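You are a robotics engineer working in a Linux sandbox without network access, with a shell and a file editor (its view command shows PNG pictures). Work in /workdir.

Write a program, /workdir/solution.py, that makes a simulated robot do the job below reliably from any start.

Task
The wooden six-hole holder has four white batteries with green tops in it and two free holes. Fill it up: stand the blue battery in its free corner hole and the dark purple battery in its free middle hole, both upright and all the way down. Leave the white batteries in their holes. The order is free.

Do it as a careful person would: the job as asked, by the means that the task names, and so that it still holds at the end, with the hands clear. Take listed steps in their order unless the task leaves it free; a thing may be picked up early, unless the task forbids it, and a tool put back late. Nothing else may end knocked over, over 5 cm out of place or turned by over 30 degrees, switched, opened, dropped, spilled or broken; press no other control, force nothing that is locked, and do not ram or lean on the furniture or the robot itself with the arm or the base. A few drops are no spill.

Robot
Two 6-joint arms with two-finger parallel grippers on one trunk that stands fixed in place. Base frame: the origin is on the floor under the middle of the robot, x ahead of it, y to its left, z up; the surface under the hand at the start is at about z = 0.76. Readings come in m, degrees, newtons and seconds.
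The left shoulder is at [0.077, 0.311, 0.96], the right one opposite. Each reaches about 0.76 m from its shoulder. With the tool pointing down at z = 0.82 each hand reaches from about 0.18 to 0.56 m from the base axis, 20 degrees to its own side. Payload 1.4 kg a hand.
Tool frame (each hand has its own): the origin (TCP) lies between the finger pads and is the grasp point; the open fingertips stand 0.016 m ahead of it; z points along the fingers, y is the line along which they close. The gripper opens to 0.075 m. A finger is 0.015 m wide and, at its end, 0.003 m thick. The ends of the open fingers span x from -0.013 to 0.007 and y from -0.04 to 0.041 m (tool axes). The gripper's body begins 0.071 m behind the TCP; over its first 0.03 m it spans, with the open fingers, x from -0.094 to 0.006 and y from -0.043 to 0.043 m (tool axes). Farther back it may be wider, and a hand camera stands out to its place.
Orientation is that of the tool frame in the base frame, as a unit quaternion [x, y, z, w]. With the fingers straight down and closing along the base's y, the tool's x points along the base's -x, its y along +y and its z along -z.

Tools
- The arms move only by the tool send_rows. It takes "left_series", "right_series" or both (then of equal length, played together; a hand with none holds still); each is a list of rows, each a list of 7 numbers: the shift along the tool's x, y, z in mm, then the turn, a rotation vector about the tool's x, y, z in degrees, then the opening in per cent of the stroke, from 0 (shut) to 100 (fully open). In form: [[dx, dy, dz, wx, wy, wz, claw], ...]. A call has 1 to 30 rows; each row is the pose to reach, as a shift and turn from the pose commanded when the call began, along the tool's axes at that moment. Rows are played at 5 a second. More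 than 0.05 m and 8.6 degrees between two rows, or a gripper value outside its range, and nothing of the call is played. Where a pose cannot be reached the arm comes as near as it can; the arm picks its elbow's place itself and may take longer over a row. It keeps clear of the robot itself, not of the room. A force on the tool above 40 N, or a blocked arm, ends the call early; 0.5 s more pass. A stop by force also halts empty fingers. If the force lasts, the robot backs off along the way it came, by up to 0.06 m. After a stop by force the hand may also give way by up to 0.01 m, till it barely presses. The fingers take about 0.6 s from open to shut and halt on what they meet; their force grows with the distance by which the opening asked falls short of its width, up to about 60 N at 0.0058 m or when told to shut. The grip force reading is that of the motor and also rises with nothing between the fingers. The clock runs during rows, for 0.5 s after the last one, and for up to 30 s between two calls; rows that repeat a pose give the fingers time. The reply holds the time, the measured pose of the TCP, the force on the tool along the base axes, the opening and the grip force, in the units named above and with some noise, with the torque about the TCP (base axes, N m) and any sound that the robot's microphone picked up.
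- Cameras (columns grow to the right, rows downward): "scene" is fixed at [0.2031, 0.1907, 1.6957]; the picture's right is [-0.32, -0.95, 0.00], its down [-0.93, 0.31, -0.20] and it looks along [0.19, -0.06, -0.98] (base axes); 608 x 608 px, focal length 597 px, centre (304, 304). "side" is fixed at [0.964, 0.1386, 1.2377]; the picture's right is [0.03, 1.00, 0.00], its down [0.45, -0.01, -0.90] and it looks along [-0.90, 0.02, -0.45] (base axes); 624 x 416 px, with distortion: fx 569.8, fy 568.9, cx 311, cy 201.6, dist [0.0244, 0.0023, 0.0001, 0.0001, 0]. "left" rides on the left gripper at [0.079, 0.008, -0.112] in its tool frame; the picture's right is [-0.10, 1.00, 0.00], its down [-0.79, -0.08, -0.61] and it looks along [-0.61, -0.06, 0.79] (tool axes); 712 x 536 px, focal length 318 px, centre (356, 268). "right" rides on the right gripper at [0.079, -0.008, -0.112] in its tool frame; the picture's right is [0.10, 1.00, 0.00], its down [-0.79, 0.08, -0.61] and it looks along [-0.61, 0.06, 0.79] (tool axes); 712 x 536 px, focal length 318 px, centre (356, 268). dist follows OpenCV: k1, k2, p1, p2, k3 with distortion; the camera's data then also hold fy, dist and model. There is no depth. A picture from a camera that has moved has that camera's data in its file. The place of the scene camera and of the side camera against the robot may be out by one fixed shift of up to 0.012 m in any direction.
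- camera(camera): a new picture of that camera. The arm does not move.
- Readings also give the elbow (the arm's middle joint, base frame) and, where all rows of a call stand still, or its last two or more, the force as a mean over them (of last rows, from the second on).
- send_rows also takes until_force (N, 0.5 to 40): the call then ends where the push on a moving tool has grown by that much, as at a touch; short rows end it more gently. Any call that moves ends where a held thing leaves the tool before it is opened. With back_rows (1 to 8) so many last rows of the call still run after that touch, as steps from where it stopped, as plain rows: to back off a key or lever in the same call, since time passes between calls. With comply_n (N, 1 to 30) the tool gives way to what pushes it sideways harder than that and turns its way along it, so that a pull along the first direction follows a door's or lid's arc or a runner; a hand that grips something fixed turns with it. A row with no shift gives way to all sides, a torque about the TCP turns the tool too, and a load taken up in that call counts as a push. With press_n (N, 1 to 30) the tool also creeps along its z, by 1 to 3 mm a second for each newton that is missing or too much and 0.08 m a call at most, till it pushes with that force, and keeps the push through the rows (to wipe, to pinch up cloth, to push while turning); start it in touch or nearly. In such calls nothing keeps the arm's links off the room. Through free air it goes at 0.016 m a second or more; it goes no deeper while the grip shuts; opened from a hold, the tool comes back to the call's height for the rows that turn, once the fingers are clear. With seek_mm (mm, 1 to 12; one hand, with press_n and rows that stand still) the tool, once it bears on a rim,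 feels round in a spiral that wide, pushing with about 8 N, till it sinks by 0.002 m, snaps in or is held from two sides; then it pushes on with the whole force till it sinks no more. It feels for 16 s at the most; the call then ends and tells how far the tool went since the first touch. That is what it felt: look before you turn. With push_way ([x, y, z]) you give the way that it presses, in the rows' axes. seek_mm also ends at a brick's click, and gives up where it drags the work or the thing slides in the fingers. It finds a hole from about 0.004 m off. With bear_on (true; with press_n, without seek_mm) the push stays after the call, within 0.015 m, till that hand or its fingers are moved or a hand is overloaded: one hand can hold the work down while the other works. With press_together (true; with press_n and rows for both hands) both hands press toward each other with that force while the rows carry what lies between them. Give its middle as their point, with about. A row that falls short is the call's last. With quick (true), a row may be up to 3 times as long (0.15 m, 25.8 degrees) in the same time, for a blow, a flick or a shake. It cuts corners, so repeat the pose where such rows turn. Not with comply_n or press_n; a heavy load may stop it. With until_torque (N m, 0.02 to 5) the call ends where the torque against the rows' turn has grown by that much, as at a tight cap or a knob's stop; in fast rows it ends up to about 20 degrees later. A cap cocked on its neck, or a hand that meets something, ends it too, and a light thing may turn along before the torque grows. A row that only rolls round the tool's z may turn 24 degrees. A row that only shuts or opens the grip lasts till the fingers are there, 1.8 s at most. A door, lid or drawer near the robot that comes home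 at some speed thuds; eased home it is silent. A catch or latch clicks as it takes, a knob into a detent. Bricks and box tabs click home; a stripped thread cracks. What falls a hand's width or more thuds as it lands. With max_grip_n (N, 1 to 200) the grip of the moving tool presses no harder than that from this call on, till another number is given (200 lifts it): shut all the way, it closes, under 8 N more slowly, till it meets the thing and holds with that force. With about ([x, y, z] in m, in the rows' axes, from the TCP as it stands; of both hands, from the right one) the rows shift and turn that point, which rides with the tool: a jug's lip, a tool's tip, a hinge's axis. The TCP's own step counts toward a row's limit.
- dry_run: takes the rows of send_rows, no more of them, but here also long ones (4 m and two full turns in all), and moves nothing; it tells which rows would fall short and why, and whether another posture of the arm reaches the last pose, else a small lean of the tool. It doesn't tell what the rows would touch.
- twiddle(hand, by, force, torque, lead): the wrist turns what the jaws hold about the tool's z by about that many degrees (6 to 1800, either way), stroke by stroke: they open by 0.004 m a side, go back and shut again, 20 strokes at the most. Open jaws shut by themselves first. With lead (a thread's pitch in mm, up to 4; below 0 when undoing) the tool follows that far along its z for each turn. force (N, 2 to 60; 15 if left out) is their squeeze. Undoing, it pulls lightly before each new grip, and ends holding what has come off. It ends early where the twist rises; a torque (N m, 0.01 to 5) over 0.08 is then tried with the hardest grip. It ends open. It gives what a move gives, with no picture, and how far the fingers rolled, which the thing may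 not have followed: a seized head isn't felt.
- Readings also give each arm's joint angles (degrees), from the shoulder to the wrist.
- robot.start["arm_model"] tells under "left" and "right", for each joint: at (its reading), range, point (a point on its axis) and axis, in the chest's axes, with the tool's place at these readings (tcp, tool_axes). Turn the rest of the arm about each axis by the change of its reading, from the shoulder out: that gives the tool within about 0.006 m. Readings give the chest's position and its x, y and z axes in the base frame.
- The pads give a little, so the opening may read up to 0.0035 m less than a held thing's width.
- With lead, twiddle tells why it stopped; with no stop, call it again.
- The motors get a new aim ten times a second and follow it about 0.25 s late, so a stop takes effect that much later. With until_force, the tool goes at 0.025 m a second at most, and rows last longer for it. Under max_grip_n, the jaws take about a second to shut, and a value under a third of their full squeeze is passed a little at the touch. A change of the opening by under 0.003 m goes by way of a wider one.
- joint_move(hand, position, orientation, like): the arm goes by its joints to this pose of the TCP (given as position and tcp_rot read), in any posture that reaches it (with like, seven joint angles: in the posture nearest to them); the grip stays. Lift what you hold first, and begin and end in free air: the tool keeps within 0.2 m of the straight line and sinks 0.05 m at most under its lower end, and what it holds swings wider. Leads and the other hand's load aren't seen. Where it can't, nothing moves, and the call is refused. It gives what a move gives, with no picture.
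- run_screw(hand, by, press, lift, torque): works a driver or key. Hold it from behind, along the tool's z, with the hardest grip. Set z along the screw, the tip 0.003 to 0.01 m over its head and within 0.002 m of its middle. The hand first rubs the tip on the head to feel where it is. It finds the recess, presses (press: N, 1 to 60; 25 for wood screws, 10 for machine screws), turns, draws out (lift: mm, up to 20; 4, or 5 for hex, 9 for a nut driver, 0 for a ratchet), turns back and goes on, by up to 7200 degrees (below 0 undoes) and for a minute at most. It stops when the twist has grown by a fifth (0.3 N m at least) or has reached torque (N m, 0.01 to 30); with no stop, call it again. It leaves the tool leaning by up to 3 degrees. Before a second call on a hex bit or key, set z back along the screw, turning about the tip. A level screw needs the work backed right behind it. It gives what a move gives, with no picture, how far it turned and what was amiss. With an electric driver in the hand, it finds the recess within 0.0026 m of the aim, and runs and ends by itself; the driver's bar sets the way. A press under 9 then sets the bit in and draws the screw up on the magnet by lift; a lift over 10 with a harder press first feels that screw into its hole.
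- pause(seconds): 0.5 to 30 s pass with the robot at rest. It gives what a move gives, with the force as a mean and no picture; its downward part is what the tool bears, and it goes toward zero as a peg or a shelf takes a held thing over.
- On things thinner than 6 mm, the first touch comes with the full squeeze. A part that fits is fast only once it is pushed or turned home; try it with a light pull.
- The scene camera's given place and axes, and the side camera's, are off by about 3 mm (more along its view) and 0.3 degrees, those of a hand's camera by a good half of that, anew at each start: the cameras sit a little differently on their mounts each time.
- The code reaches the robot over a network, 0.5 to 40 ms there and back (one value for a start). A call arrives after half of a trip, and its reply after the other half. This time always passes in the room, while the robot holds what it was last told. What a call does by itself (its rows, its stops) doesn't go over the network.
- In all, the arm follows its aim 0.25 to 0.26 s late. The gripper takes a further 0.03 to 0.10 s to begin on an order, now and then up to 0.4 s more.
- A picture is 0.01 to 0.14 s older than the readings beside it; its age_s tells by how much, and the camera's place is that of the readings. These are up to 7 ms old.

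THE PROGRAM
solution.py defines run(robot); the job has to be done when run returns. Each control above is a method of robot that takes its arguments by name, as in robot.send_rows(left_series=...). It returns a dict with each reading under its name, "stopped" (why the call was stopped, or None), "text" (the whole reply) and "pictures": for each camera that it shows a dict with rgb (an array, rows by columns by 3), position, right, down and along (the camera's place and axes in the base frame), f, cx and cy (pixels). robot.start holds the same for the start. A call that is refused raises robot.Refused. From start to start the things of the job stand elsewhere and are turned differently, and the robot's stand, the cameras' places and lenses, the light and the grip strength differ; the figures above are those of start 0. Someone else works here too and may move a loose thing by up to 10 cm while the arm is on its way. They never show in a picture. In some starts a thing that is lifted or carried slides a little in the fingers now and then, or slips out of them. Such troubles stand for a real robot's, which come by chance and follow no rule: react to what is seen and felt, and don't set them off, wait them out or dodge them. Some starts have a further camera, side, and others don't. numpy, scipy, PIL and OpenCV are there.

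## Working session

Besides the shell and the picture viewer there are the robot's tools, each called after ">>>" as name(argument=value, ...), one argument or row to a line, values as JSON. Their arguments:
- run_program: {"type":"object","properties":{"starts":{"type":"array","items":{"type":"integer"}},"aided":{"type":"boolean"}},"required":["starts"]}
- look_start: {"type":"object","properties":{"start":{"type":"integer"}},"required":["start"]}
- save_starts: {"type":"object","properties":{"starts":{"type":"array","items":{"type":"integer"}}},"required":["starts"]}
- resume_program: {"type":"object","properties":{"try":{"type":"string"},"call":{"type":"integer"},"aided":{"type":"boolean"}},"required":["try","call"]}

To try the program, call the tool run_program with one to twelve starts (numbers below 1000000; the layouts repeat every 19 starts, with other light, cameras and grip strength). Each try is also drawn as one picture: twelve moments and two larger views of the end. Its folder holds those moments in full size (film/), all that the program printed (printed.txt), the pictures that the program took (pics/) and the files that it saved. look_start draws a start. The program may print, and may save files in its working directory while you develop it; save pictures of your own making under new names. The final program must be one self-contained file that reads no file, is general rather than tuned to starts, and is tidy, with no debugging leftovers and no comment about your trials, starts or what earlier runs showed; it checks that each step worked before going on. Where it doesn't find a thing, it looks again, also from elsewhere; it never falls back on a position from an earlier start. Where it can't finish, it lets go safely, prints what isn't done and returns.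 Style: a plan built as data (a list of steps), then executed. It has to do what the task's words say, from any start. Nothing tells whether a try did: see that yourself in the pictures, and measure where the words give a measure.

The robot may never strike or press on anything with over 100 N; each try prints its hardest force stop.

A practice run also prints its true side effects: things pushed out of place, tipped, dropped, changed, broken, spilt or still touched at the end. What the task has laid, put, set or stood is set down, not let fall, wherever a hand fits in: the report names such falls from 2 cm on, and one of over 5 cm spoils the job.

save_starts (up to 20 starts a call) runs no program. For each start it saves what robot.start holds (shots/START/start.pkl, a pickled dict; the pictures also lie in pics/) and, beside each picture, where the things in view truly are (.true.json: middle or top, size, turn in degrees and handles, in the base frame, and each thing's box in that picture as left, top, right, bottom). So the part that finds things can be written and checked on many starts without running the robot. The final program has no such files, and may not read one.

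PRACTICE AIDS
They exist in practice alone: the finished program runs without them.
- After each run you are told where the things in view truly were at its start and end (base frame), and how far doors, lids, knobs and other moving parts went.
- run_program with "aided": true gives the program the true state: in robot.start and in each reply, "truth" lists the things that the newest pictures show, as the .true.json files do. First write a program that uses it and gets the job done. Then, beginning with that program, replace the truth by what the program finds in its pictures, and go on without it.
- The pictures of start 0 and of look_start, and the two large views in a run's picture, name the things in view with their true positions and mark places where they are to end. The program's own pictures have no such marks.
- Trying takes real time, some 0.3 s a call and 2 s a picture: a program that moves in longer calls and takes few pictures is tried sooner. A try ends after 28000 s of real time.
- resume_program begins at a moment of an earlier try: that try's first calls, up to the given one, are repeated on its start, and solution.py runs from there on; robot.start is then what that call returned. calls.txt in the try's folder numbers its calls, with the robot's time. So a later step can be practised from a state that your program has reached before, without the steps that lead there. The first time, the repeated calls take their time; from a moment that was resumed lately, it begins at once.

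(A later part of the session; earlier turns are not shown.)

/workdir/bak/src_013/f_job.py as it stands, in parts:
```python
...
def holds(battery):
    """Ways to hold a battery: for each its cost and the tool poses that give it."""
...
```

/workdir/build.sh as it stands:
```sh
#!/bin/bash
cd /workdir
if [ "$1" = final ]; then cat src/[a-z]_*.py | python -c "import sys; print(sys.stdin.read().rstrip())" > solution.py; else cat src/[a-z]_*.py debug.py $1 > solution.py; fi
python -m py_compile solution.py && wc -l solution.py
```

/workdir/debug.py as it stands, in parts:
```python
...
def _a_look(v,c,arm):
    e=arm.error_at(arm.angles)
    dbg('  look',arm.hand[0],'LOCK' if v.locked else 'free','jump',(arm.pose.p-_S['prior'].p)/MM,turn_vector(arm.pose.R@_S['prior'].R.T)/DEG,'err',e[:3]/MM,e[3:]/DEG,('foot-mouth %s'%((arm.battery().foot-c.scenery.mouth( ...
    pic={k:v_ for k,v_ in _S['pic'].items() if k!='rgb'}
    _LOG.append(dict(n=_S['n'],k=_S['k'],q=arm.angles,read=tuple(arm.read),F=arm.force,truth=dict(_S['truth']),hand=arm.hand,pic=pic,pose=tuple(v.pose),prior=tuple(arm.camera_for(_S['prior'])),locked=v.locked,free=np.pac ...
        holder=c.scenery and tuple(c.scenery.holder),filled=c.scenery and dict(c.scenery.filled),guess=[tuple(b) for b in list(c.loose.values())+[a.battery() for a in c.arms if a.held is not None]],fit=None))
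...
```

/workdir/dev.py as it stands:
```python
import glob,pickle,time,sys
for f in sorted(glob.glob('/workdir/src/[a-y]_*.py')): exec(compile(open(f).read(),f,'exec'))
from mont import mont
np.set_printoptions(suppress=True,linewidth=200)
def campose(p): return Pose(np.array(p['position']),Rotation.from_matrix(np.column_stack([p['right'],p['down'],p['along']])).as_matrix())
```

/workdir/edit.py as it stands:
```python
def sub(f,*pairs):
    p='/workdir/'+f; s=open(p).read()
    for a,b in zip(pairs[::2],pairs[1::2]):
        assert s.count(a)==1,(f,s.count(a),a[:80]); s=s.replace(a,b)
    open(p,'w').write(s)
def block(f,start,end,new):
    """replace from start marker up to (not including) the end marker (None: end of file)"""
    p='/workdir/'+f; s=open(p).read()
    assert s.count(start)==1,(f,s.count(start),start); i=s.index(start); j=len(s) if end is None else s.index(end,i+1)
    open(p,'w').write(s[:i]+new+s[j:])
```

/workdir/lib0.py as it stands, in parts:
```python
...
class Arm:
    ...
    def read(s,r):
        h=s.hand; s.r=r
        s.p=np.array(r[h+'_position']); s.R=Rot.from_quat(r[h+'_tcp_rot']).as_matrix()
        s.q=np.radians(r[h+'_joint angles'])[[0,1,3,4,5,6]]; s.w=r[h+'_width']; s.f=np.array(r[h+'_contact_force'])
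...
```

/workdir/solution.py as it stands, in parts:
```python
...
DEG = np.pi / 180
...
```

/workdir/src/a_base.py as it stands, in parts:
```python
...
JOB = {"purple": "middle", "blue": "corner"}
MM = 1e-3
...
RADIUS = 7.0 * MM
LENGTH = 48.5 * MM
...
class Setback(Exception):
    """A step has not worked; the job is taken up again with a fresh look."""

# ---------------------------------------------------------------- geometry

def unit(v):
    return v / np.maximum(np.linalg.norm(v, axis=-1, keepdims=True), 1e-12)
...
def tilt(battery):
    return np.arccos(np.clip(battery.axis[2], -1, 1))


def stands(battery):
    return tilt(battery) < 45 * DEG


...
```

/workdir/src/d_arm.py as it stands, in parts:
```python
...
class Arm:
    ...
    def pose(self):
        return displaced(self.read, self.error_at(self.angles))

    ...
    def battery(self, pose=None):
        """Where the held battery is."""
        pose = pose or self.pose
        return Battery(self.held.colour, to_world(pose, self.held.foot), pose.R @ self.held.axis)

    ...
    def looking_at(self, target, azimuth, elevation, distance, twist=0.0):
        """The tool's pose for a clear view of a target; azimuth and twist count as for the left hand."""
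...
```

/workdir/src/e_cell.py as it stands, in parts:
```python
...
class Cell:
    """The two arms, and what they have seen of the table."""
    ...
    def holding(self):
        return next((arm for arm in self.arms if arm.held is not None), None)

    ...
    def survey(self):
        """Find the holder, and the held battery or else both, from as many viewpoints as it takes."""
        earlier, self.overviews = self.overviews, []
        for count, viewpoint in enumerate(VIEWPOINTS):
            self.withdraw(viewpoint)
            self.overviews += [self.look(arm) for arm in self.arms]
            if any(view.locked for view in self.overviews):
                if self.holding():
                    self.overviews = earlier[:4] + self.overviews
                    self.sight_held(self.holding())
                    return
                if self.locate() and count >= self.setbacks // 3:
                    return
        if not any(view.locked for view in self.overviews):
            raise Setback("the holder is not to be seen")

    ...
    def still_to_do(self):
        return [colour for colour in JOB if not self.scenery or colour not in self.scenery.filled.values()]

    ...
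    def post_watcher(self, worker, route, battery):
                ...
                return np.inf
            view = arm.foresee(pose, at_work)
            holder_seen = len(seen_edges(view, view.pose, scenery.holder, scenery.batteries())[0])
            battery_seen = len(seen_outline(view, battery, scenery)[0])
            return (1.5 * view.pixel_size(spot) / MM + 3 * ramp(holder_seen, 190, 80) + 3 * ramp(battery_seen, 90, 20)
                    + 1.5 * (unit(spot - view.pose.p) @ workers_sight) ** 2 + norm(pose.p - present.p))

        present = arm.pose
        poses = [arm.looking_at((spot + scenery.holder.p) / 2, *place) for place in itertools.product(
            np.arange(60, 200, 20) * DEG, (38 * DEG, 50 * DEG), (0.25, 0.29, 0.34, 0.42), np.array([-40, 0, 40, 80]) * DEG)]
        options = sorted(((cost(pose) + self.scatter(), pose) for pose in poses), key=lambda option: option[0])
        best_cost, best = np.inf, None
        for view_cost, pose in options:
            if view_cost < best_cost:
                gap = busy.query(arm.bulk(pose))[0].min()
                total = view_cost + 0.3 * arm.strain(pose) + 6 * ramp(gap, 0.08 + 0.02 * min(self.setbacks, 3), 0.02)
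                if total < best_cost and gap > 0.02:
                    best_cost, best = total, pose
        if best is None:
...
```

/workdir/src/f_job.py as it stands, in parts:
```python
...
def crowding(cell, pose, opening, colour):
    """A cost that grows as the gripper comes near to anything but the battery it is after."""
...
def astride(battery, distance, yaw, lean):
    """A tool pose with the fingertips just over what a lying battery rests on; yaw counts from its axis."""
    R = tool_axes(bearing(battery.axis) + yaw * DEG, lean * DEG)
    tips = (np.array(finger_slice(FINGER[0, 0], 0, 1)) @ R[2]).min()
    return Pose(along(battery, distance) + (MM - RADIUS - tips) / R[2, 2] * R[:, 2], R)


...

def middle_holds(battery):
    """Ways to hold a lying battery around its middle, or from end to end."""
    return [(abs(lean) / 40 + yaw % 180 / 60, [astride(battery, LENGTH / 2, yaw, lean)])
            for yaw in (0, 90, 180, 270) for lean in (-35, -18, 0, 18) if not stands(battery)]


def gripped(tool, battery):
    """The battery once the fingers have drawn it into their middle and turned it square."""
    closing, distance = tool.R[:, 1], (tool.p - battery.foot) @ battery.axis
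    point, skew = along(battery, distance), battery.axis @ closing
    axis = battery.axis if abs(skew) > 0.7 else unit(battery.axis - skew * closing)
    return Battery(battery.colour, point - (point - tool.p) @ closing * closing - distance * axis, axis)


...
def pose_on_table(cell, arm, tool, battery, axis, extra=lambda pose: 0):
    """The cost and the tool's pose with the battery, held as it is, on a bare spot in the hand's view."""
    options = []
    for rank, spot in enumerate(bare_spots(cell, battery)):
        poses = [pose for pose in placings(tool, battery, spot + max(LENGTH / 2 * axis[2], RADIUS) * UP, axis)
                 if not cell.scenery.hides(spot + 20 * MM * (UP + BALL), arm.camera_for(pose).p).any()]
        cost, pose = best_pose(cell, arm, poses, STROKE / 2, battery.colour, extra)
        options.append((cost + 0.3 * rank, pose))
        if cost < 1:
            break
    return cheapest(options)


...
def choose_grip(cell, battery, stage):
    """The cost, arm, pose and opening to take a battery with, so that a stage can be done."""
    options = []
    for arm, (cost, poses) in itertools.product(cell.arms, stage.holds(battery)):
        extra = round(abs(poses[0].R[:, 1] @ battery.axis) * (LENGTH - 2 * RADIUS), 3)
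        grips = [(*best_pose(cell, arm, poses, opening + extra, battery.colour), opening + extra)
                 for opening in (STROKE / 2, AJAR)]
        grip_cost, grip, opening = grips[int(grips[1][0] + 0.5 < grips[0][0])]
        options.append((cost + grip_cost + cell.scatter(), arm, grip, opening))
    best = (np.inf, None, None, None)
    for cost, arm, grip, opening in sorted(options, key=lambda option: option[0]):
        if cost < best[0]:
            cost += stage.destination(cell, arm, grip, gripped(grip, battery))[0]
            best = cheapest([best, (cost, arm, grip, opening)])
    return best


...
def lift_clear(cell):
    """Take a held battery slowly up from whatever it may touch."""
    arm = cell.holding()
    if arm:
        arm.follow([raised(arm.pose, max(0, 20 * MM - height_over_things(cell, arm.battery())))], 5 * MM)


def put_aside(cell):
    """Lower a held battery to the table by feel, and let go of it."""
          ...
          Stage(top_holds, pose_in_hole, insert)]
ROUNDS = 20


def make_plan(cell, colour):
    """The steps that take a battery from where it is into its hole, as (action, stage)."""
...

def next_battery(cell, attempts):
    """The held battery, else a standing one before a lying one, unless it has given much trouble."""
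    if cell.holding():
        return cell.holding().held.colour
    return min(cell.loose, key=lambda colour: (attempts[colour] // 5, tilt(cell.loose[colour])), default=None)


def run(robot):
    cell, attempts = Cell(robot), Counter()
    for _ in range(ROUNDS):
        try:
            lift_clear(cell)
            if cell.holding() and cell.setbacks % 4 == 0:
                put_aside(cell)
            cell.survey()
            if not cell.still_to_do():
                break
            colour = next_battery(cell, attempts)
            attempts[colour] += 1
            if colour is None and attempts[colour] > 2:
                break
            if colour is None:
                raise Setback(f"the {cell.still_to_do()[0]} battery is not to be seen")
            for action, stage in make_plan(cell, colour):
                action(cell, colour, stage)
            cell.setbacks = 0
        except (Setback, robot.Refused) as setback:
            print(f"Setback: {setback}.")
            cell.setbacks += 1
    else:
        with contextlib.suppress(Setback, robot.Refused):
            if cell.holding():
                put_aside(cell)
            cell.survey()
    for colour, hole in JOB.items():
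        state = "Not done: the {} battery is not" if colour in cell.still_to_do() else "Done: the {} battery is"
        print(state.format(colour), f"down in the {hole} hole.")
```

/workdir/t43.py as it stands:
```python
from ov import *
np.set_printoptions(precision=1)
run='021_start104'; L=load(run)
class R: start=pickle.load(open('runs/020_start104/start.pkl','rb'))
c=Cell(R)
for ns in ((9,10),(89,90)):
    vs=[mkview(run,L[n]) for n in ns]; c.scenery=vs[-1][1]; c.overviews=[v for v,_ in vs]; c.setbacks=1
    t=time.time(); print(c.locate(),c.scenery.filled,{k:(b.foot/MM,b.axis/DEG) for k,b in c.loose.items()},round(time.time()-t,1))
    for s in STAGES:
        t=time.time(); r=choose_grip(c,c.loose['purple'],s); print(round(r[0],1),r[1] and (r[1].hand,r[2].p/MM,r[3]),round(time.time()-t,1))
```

```bash
cd /workdir && awk -F'[][ ]' '$2<=30' runs/022_start104/dbg.txt | cut -c1-190 | sed 's/  */ /g; s/SURVEY ([^{]*//' | head -44; python ov.py 022_start104 $(grep -E "^\[[0-9]+ .*look" runs/022_start104/dbg.txt | awk -F'[][ ]' '$2>=10 && $2<=26{print $2}' | tail -6) full
```

```text
[3 56s] mv r 3 [ 5. -11. 5.7 2.2 1.6 -1.5 100. ] {} -> [ 263.5 -152.6 970.4] F [-0.3 0.7 1.3] w 74.9 
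[4 57s] mv l 3 [ 2.9 2.4 7.7 0.9 2.3 -0.2 100. ] {} -> [263.2 154.4 969.3] F [-1. 0.3 -1. ] w 74.9 
[5 57s] look l LOCK jump [ 3.2 1.5 -1.4] [-0.1 1.4 0.1] err [ 3.2 1.5 -1.4] [-0.1 1.4 0.1] 
[6 57s] look r LOCK jump [ 7.1 -3.5 -0.3] [-1.8 -2.1 0.6] err [ 7.1 -3.5 -0.3] [-1.8 -2.1 0.6] 
[6 57s] {}) ['purple foot [398.5 -56.5 796.9] axis [-51.8 -24.5 0.1] ERR [-1.8 -0.8 -0. ] truetilt 90', 'blue foot [467.6 47.5 767.
[6 57s] grip 5.2 left [361.9 -74.9 807. ] yaw 35 lean 31 0.0435 cpu 0.3
[6 57s] STEP pick_up purple
[6 57s] grip 5.2 left [361.9 -74.9 807. ] yaw 35 lean 31 0.0435 cpu 0.3
[7 64s] mv r 11 [ -70.5 -177.5 76.8 -20.5 5.7 -2.4 100. ] {} -> [ 457.5 -209.5 934.2] F [-6.9 0. -1.8] w 74.9 
[7 64s] watcher [ 463. -212.5 931.4] yaw 231 lean -21 cam-spot [ 45.7 -260.6 204. ] goal [361.9 -74.9 832. ] yaw 35 lean 31 cpu 0.3
[8 70s] mv l 28 [-147.9 -99.1 209.8 -3.3 43.1 103.8 100. ] {} -> [353.1 -79.4 859.3] F [-0.2 0.5 0.8] w 74.9 
[9 70s] look l LOCK jump [ 7.6 3. -4. ] [0.1 0.9 0.9] err [11.3 7.1 -7.4] [0.6 1.8 1.3] 
[10 70s] look r LOCK jump [ 1.8 -0.1 1.3] [ 0.2 0.3 -0.2] err [ 7.3 -3.1 -1.5] [-1.8 -1. 1.2] 
[10 70s] sight purple foot [399.6 -56.4 797. ] axis [-52.4 -23.2 0. ] ERR [-0.9 -0.1 0. ] truetilt 90 
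[11 72s] mv l 5 [-12.7 1. 8.3 -2.6 0.6 1.4 58. ] {'until_force': 16} -> [348.8 -79.8 835.9] F [ 1. -3.9 -0.6] w 44.1 
[12 72s] look l LOCK jump [ 0.2 0.2 -0.9] [ 0.1 -0. -0.1] err [11.4 7.4 -8.3] [0.7 1.7 1.2] 
[13 72s] look r LOCK jump [ 0.1 0.2 -0.1] [-0. -0. 0.] err [ 7.4 -2.9 -1.6] [-1.8 -1. 1.2] 
[13 72s] sight purple foot [399.5 -56.4 797.2] axis [-52.3 -23.3 -0.1] ERR [-1. -0.2 0.1] truetilt 90 
[14 73s] mv l 3 [ 1.3 1.1 2.1 -0.5 0.1 -1.3 58. ] {} -> [350.2 -79.5 832.5] F [ 1.1 -3.6 -1.1] w 44.1 
[15 74s] mv l 3 [ 0.7 1.9 -2.7 -0.2 -0.4 -0.4 58. ] {} -> [350.8 -79.9 833.7] F [ 1. -0.7 -0.9] w 44.1 
[16 76s] mv l 4 [-12.5 -0.7 19.2 0.7 0.1 0.3 58. ] {'until_force': 16} -> [351.5 -82.9 822.1] F [-1.7 5.4 1. ] w 44.1 
[17 76s] look l LOCK jump [-0.3 -0.3 0.6] [ 0.1 -0. -0.1] err [11.1 7.2 -7.9] [0.8 1.7 1. ] 
[18 76s] look r LOCK jump [ 0.1 -0. -0.2] [ 0. -0. -0.] err [ 7.5 -2.9 -1.7] [-1.8 -1. 1.2] 
[18 76s] sight purple foot [400.4 -57.9 797.3] axis [-53.4 -20.7 -0.2] ERR [-0.6 -0.6 0.2] truetilt 90 
[19 78s] mv l 3 [ 2.7 1.1 -2.3 -2. -0. 2.2 58. ] {'until_force': 16} -> [352.2 -82.5 816.7] F [ 1.3 -5.6 -1.5] w 44.1 
[20 79s] mv l 3 [-3. -4.4 5.4 1.3 -0. 1. 58. ] {} -> [352.9 -81.3 816.4] F [ 2. -4.9 -0.1] w 44.1 
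[21 80s] mv l 3 [-1.8 -1.7 0.9 0.3 -0.6 -0.3 58. ] {} -> [351.4 -80.9 816.2] F [-1.8 5.8 0.7] w 44.1 
[22 81s] mv l 2 [0. 0. 0. 0. 0. 0. 0.] {} -> [354.8 -80.2 821.4] F [ 0.3 -0.4 1.1] w 12.9 
[22 81s] STEP set_on_table purple
[23 84s] mv r 8 [102.3 61.4 -81.2 8.2 -7. 17. 100. ] {} -> [ 349.8 -289.6 979.1] F [ 3.1 -0.3 2. ] w 74.9 
[23 84s] watcher [ 356.2 -294.4 977. ] yaw 211 lean -23 cam-spot [ -13.6 -325.3 259.2] goal [296. -54.3 801.3] yaw 61 lean -58 cpu 0.3
[24 86s] mv l 26 [-32.7 -53.9 -31.6 -5.8 -87.3 -33.4 0. ] {} -> [338.5 -74.5 870. ] F [-1.6 3.4 -0.6] w 0.0 stopped in row 10 (left hand): the held thing left the tool; the commanded 
[24 86s] NOTE ['stopped in row 10 (left hand): the held thing left the tool; the commanded pose is now the measured one']
[24 86s] SETBACK the purple battery is not in the fingers
[25 92s] mv l 26 [ 110.7 -219.3 -99.1 -11.9 -28.9 -96.8 0. ] {} -> [263.8 152.9 977.7] F [ 1.8 -1.9 2.3] w 0.0 
[26 93s] mv l 2 [ 0. 0. 0. 0. 0. 0. 100.] {} -> [263.5 152.6 977.7] F [ 2.1 -1.1 1. ] w 74.9 
[27 96s] mv r 9 [ 13.3 159.6 54.1 8.8 -3.2 -13.3 100. ] {} -> [ 257.4 -148.7 973. ] F [ 1.9 -0.4 1.7] w 74.9 
[28 96s] look l free jump [0. 0. 0.] [0. 0. 0.] err [ 4. 1.5 -1.8] [-0.1 1.5 -0.1] 
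[29 96s] look r free jump [0. 0. 0.] [0. 0. 0.] err [ 7.5 -3.6 -0.6] [-1.7 -2.1 0.6] 
[30 102s] mv r 14 [-83.4 -37.4 62. 9.6 20.5 24.6 100. ] {} -> [ 355.2 -101.4 959.1] F [-4.5 -1.7 -2.6] w 74.9 
```

View /workdir/v/m.png

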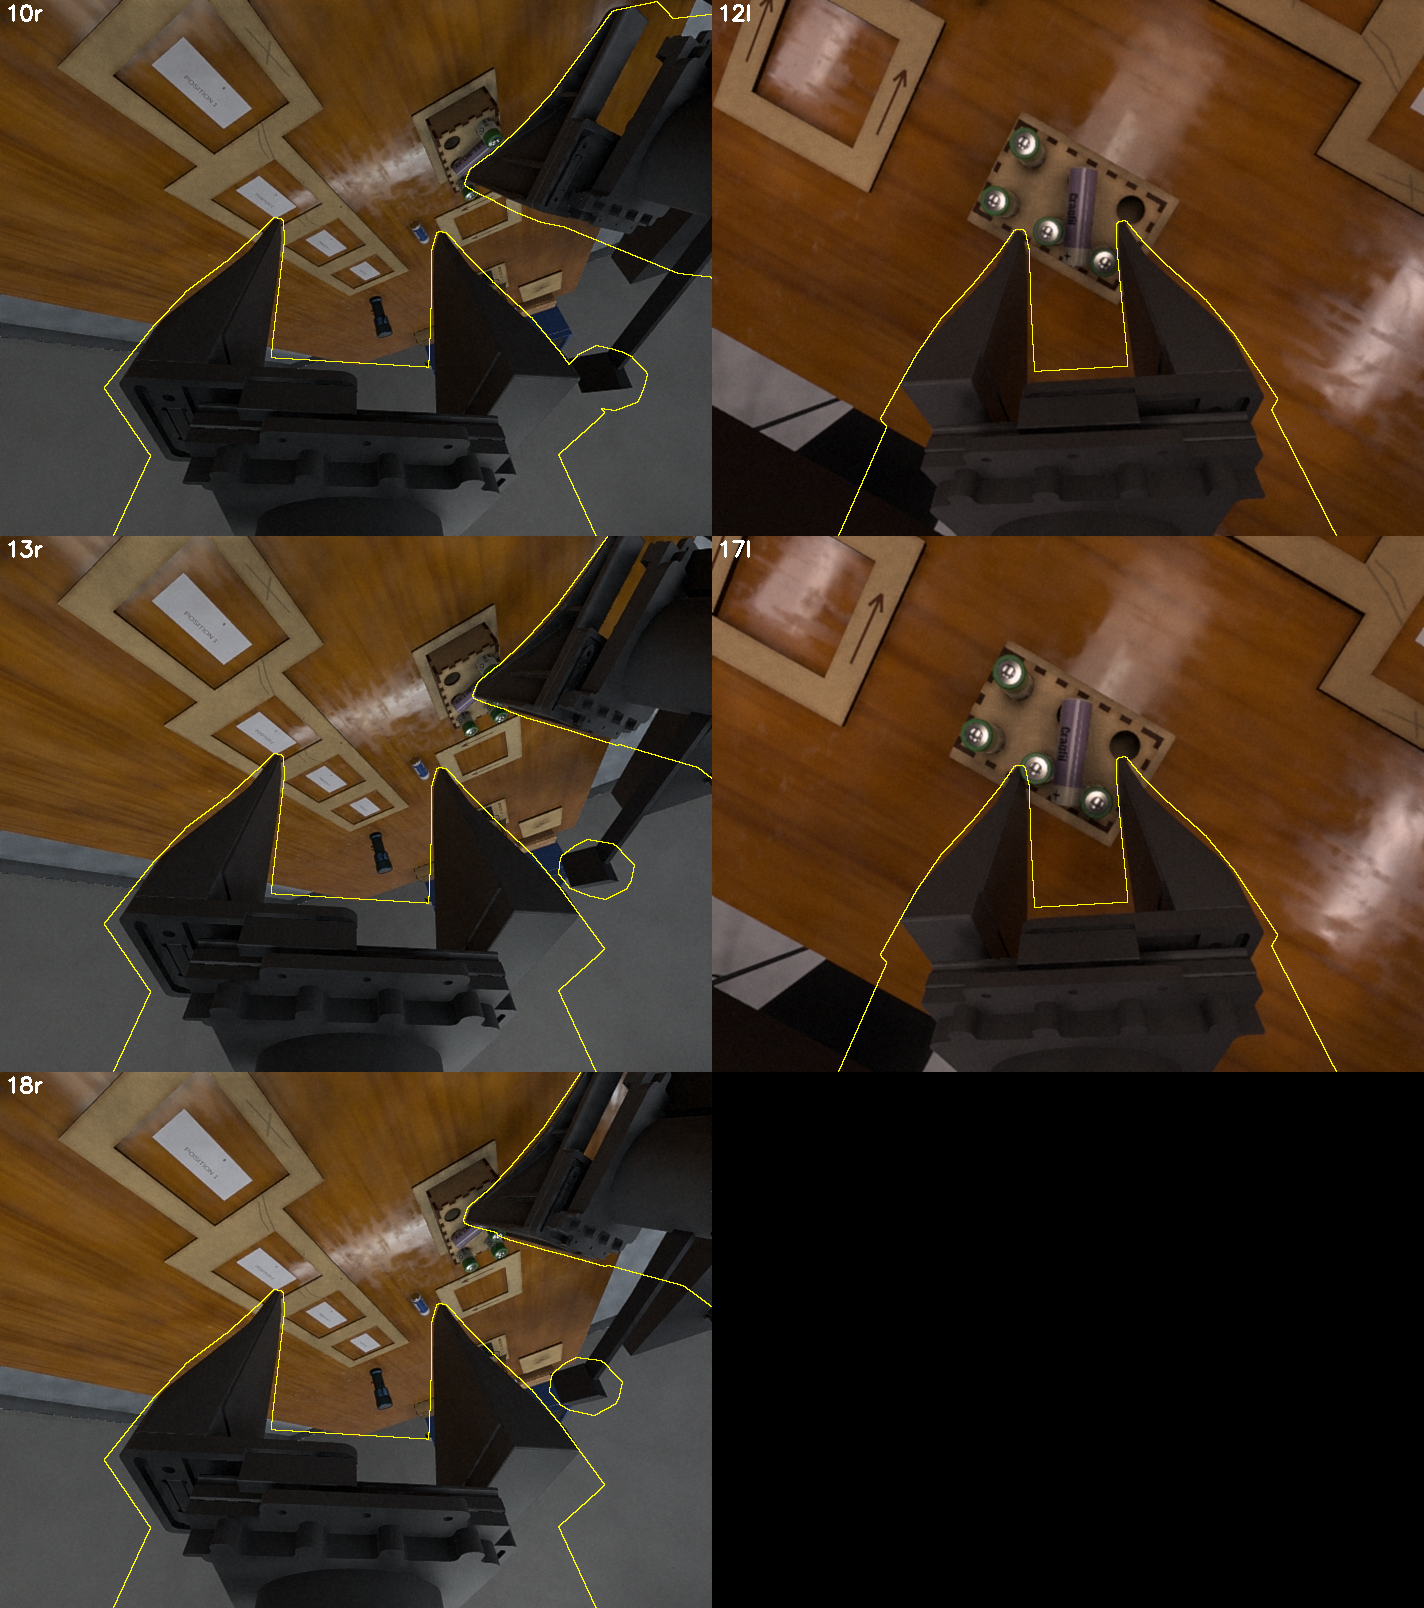

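```bash
cd /workdir && python - <<'E'
from edit import *
block('src/f_job.py','def middle_holds(','def gripped(','''def middle_holds(battery):
    """Ways to hold a lying battery around its middle or a little off it, or from end to end."""
    ways = [(0, 90), (0, 270), *itertools.product((0, -12, 12), (0, 180))]
    return [(abs(lean) / 40 + yaw % 180 / 60 + abs(off) / 12, [astride(battery, LENGTH / 2 + off * MM, yaw, lean)])
            for off, yaw in ways for lean in (-35, -18, 0, 18) if not stands(battery)]


''')
sub('src/f_job.py','''    options = []
    for arm, (cost, poses) in itertools.product(cell.arms, stage.holds(battery)):
''','''    def blockage(pose):
        """The fingers must meet nothing else as they shut."""
        width = LENGTH if abs(pose.R[:, 1] @ battery.axis) > 0.7 else 2 * RADIUS
        return 0 if crowding(cell, pose, width, battery.colour) < np.inf else np.inf

    options = []
    for arm, (cost, poses) in itertools.product(cell.arms, stage.holds(battery)):
''','opening + extra, battery.colour), opening + extra)','opening + extra, battery.colour, blockage), opening + extra)')
sub('src/a_base.py','''

# ---------------------------------------------------------------- geometry''','''

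class Missing(Setback):
    """A thing is not to be seen from any viewpoint."""


# ---------------------------------------------------------------- geometry''')
sub('src/e_cell.py','raise Setback("the holder is not to be seen")','raise Missing("the holder is not to be seen")')
block('src/f_job.py','def next_battery(',None,'''def next_battery(cell, attempts):
    """The held battery, else a standing one before a lying one, unless it has given much trouble."""
    if cell.holding():
        return cell.holding().held.colour
    if not cell.loose:
        raise Missing(f"the {cell.still_to_do()[0]} battery is not to be seen")
    return min(cell.loose, key=lambda colour: (attempts[colour] // 5, tilt(cell.loose[colour])))


def run(robot):
    cell, attempts, searches = Cell(robot), Counter(), 0
    for _ in range(ROUNDS):
        try:
            lift_clear(cell)
            if cell.holding() and cell.setbacks % 4 == 0:
                put_aside(cell)
            cell.survey()
            if not cell.still_to_do():
                break
            colour = next_battery(cell, attempts)
            attempts[colour] += 1
            for action, stage in make_plan(cell, colour):
                action(cell, colour, stage)
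            cell.setbacks = 0
        except (Setback, robot.Refused) as setback:
            print(f"Setback: {setback}.")
            cell.setbacks += 1
            searches = searches + 1 if isinstance(setback, Missing) else 0
            if searches == SEARCHES:
                break
    if cell.still_to_do():
        with contextlib.suppress(Setback, robot.Refused):
            if cell.holding():
                put_aside(cell)
            cell.survey()
    for colour, hole in JOB.items():
        state = "Not done: the {} battery is not" if colour in cell.still_to_do() else "Done: the {} battery is"
        print(state.format(colour), f"down in the {hole} hole.")
''')
sub('src/f_job.py','ROUNDS = 20\n','ROUNDS = 20\nSEARCHES = 3\n')
E
./build.sh; python t43.py
```

```text
1767 solution.py
True {np.int64(2): 'white', np.int64(3): 'white', np.int64(4): 'white', np.int64(5): 'white'} {'purple': (array([398.7, -56.4, 796.9]), array([-52.1, -23.9,   0.2])), 'blue': (array([467. ,  47.7, 767.4]), array([ 0.6, 57.3, -0.4]))} 6.6
5.2 ('right', array([387.6, -61.5, 807. ]), np.float64(0.022)) 2.0
inf None 0.2
inf None 0.2
True {np.int64(2): 'white', np.int64(3): 'white', np.int64(4): 'white', np.int64(5): 'white', 0: 'blue'} {'purple': (array([398.7, -56.9, 797. ]), array([-52.2, -23.6,   0. ]))} 3.1
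inf None 0.7
inf None 0.2
inf None 0.1
```

>>> resume_program(
  try="020_start104",
  call=24,
  aided=true,
)

```text
start 104: the program ran to its end; ended at 388 s after 189 calls; force stops 0; side effects: none; picture: runs/023_start104/film.png
truly, at the start (base frame, m): zinc carbon battery middle [0.46, 0.075, 0.767], turned -180.0 degrees; wooden battery holder front left hole top [0.388, -0.085, 0.763], turned 90.0 degrees; alkaline battery middle [0.473, -0.107, 0.785], turned -45.0 degrees; wooden battery holder front middle hole top [0.388, -0.055, 0.763], turned 90.0 degrees; propeller middle [0.392, 0.44, 0.826], turned to -0.0 degrees (shut 0.0, open 360.0); rechargeable battery middle [0.358, -0.085, 0.788], turned 90.0 degrees; motor rig second spring contact middle [0.394, 0.372, 0.775], slid to -0.0 (shut 0.0, open 0.004); motor test rig middle [0.41, 0.4, 0.801], turned 90.0 degrees; rechargeable battery middle [0.358, -0.055, 0.788], turned 90.0 degrees; motor switch middle [0.445, 0.433, 0.795], turned to -0.0 degrees (shut 0.0, open 34.0); wooden battery holder middle [0.373, -0.055, 0.775], turned 90.0 degrees; wooden panel middle [0.28, 0.59, 0.763], turned 93.0 degrees; rechargeable battery middle [0.358, -0.025, 0.788], turned 90.0 degrees; rechargeable battery middle [0.388, -0.025, 0.788], turned 90.0 degrees; motor rig first spring contact middle [0.446, 0.342, 0.775], slid to -0.0 (shut 0.0, open 0.004); first label right end middle [0.533, -0.204, 0.76], turned to -0.0 degrees (shut -150.0, open 150.0)
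truly, at the end (base frame, m): zinc carbon battery middle [0.384, -0.081, 0.788], turned 32.0 degrees; wooden battery holder front left hole top [0.384, -0.082, 0.763], turned 89.0 degrees; alkaline battery middle [0.385, -0.051, 0.788], turned -152.0 degrees; wooden battery holder front middle hole top [0.385, -0.052, 0.763], turned 89.0 degrees; rechargeable battery middle [0.354, -0.081, 0.788], turned 89.0 degrees; rechargeable battery middle [0.355, -0.052, 0.788], turned 88.0 degrees; rechargeable battery middle [0.355, -0.021, 0.788], turned 88.0 degrees; square wooden frame middle [0.376, 0.123, 0.761], turned 90.0 degrees; wooden battery holder middle [0.37, -0.051, 0.775], turned 89.0 degrees; rechargeable battery middle [0.385, -0.022, 0.788], turned 88.0 degrees; motor rig second spring contact middle [0.394, 0.372, 0.775], slid to -0.0 (shut 0.0, open 0.004); propeller middle [0.392, 0.44, 0.826], turned to -0.0 degrees (shut 0.0, open 360.0); first label right end middle [0.533, -0.204, 0.76], turned to -0.0 degrees (shut -150.0, open 150.0); motor test rig middle [0.41, 0.4, 0.801], turned 90.0 degrees; paper label middle [0.533, -0.226, 0.76], turned 90.0 degrees; first label left end middle [0.533, -0.248, 0.76], turned to -0.0 degrees (shut -150.0, open 150.0)
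truly, parts that move: propeller turns from 0 (shut) to 360 (open) degrees: -0 at the start, -0 to -0 on the way, -0 at the end; motor rig second spring contact slides from 0 (shut) to 4 (open) mm: -0 at the start, -0 to -0 on the way, -0 at the end; motor switch turns from 0 (shut) to 34 (open) degrees: -0 at the start, -0 to -0 on the way, -0 at the end; motor rig first spring contact slides from 0 (shut) to 4 (open) mm: -0 at the start, -0 to -0 on the way, -0 at the end; first label right end turns from -150 (shut) to 150 (open) degrees: -0 at the start, -0 to -0 on the way, -0 at the end; first label left end turns from -150 (shut) to 150 (open) degrees: -0 at the start, -0 to -0 on the way, -0 at the end; fourth label left end turns from -150 (shut) to 150 (open) degrees: -0 at the start, -0 to -0 on the way, -0 at the end; fourth label right end turns from -150 (shut) to 150 (open) degrees: -0 at the start, -0 to -0 on the way, -0 at the end
Setback: the right arm has fallen short of its goal.
Setback: the blue battery is not where it was.
Done: the purple battery is down in the middle hole.
Done: the blue battery is down in the corner hole.
```

```bash
cd /workdir && cp -r src bak/src_024 && ./build.sh final && python - <<'E'
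import ast,re,collections
s=open('solution.py').read(); t=ast.parse(s)
names=collections.Counter(re.findall(r'[A-Za-z_]\w*',s))
defs=[n.name for n in ast.walk(t) if isinstance(n,(ast.FunctionDef,ast.ClassDef))]
defs+=[x.id for n in ast.walk(t) if isinstance(n,ast.Assign) for tg in n.targets for x in ast.walk(tg) if isinstance(x,ast.Name)]
defs+=[x.attr for n in ast.walk(t) if isinstance(n,ast.Assign) for tg in n.targets for x in ast.walk(tg) if isinstance(x,ast.Attribute)]
defs+=[(a.asname or a.name) for n in ast.walk(t) if isinstance(n,(ast.Import,ast.ImportFrom)) for a in n.names]
print('unused',sorted({d for d in defs if names[d]<2}))
print('long',[(i+1,len(l)) for i,l in enumerate(s.split('\n')) if len(l)>120])
print(re.findall(r'.*\b(?:open\(|truth|pickle|trial\b|debug|imwrite|\.force).*',s))
E
```

```text
1699 solution.py
unused ['force', 'run']
long [(1334, 124)]
['        self.force = np.array(reply[self.hand + "_contact_force"])']
```

```bash
cd /workdir && python - <<'E'
from edit import *
sub('src/d_arm.py','''        self.force = np.array(reply[self.hand + "_contact_force"])
''','')
sub('debug.py','F=arm.force,','')
sub('src/e_cell.py','''        poses = [arm.looking_at((spot + scenery.holder.p) / 2, *place) for place in itertools.product(
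            np.arange(60, 200, 20) * DEG, (38 * DEG, 50 * DEG), (0.25, 0.29, 0.34, 0.42), np.array([-40, 0, 40, 80]) * DEG)]
''','''        places = itertools.product(np.arange(60, 200, 20) * DEG, (38 * DEG, 50 * DEG),
                                   (0.25, 0.29, 0.34, 0.42), np.array([-40, 0, 40, 80]) * DEG)
        poses = [arm.looking_at((spot + scenery.holder.p) / 2, *place) for place in places]
''')
E
./build.sh final && rm -rf bak/src_024 && cp -r src bak/src_024 && md5sum solution.py
```

```text
1699 solution.py
4dc9c1e49c8a6a3c32a5e8151645af44  solution.py
```

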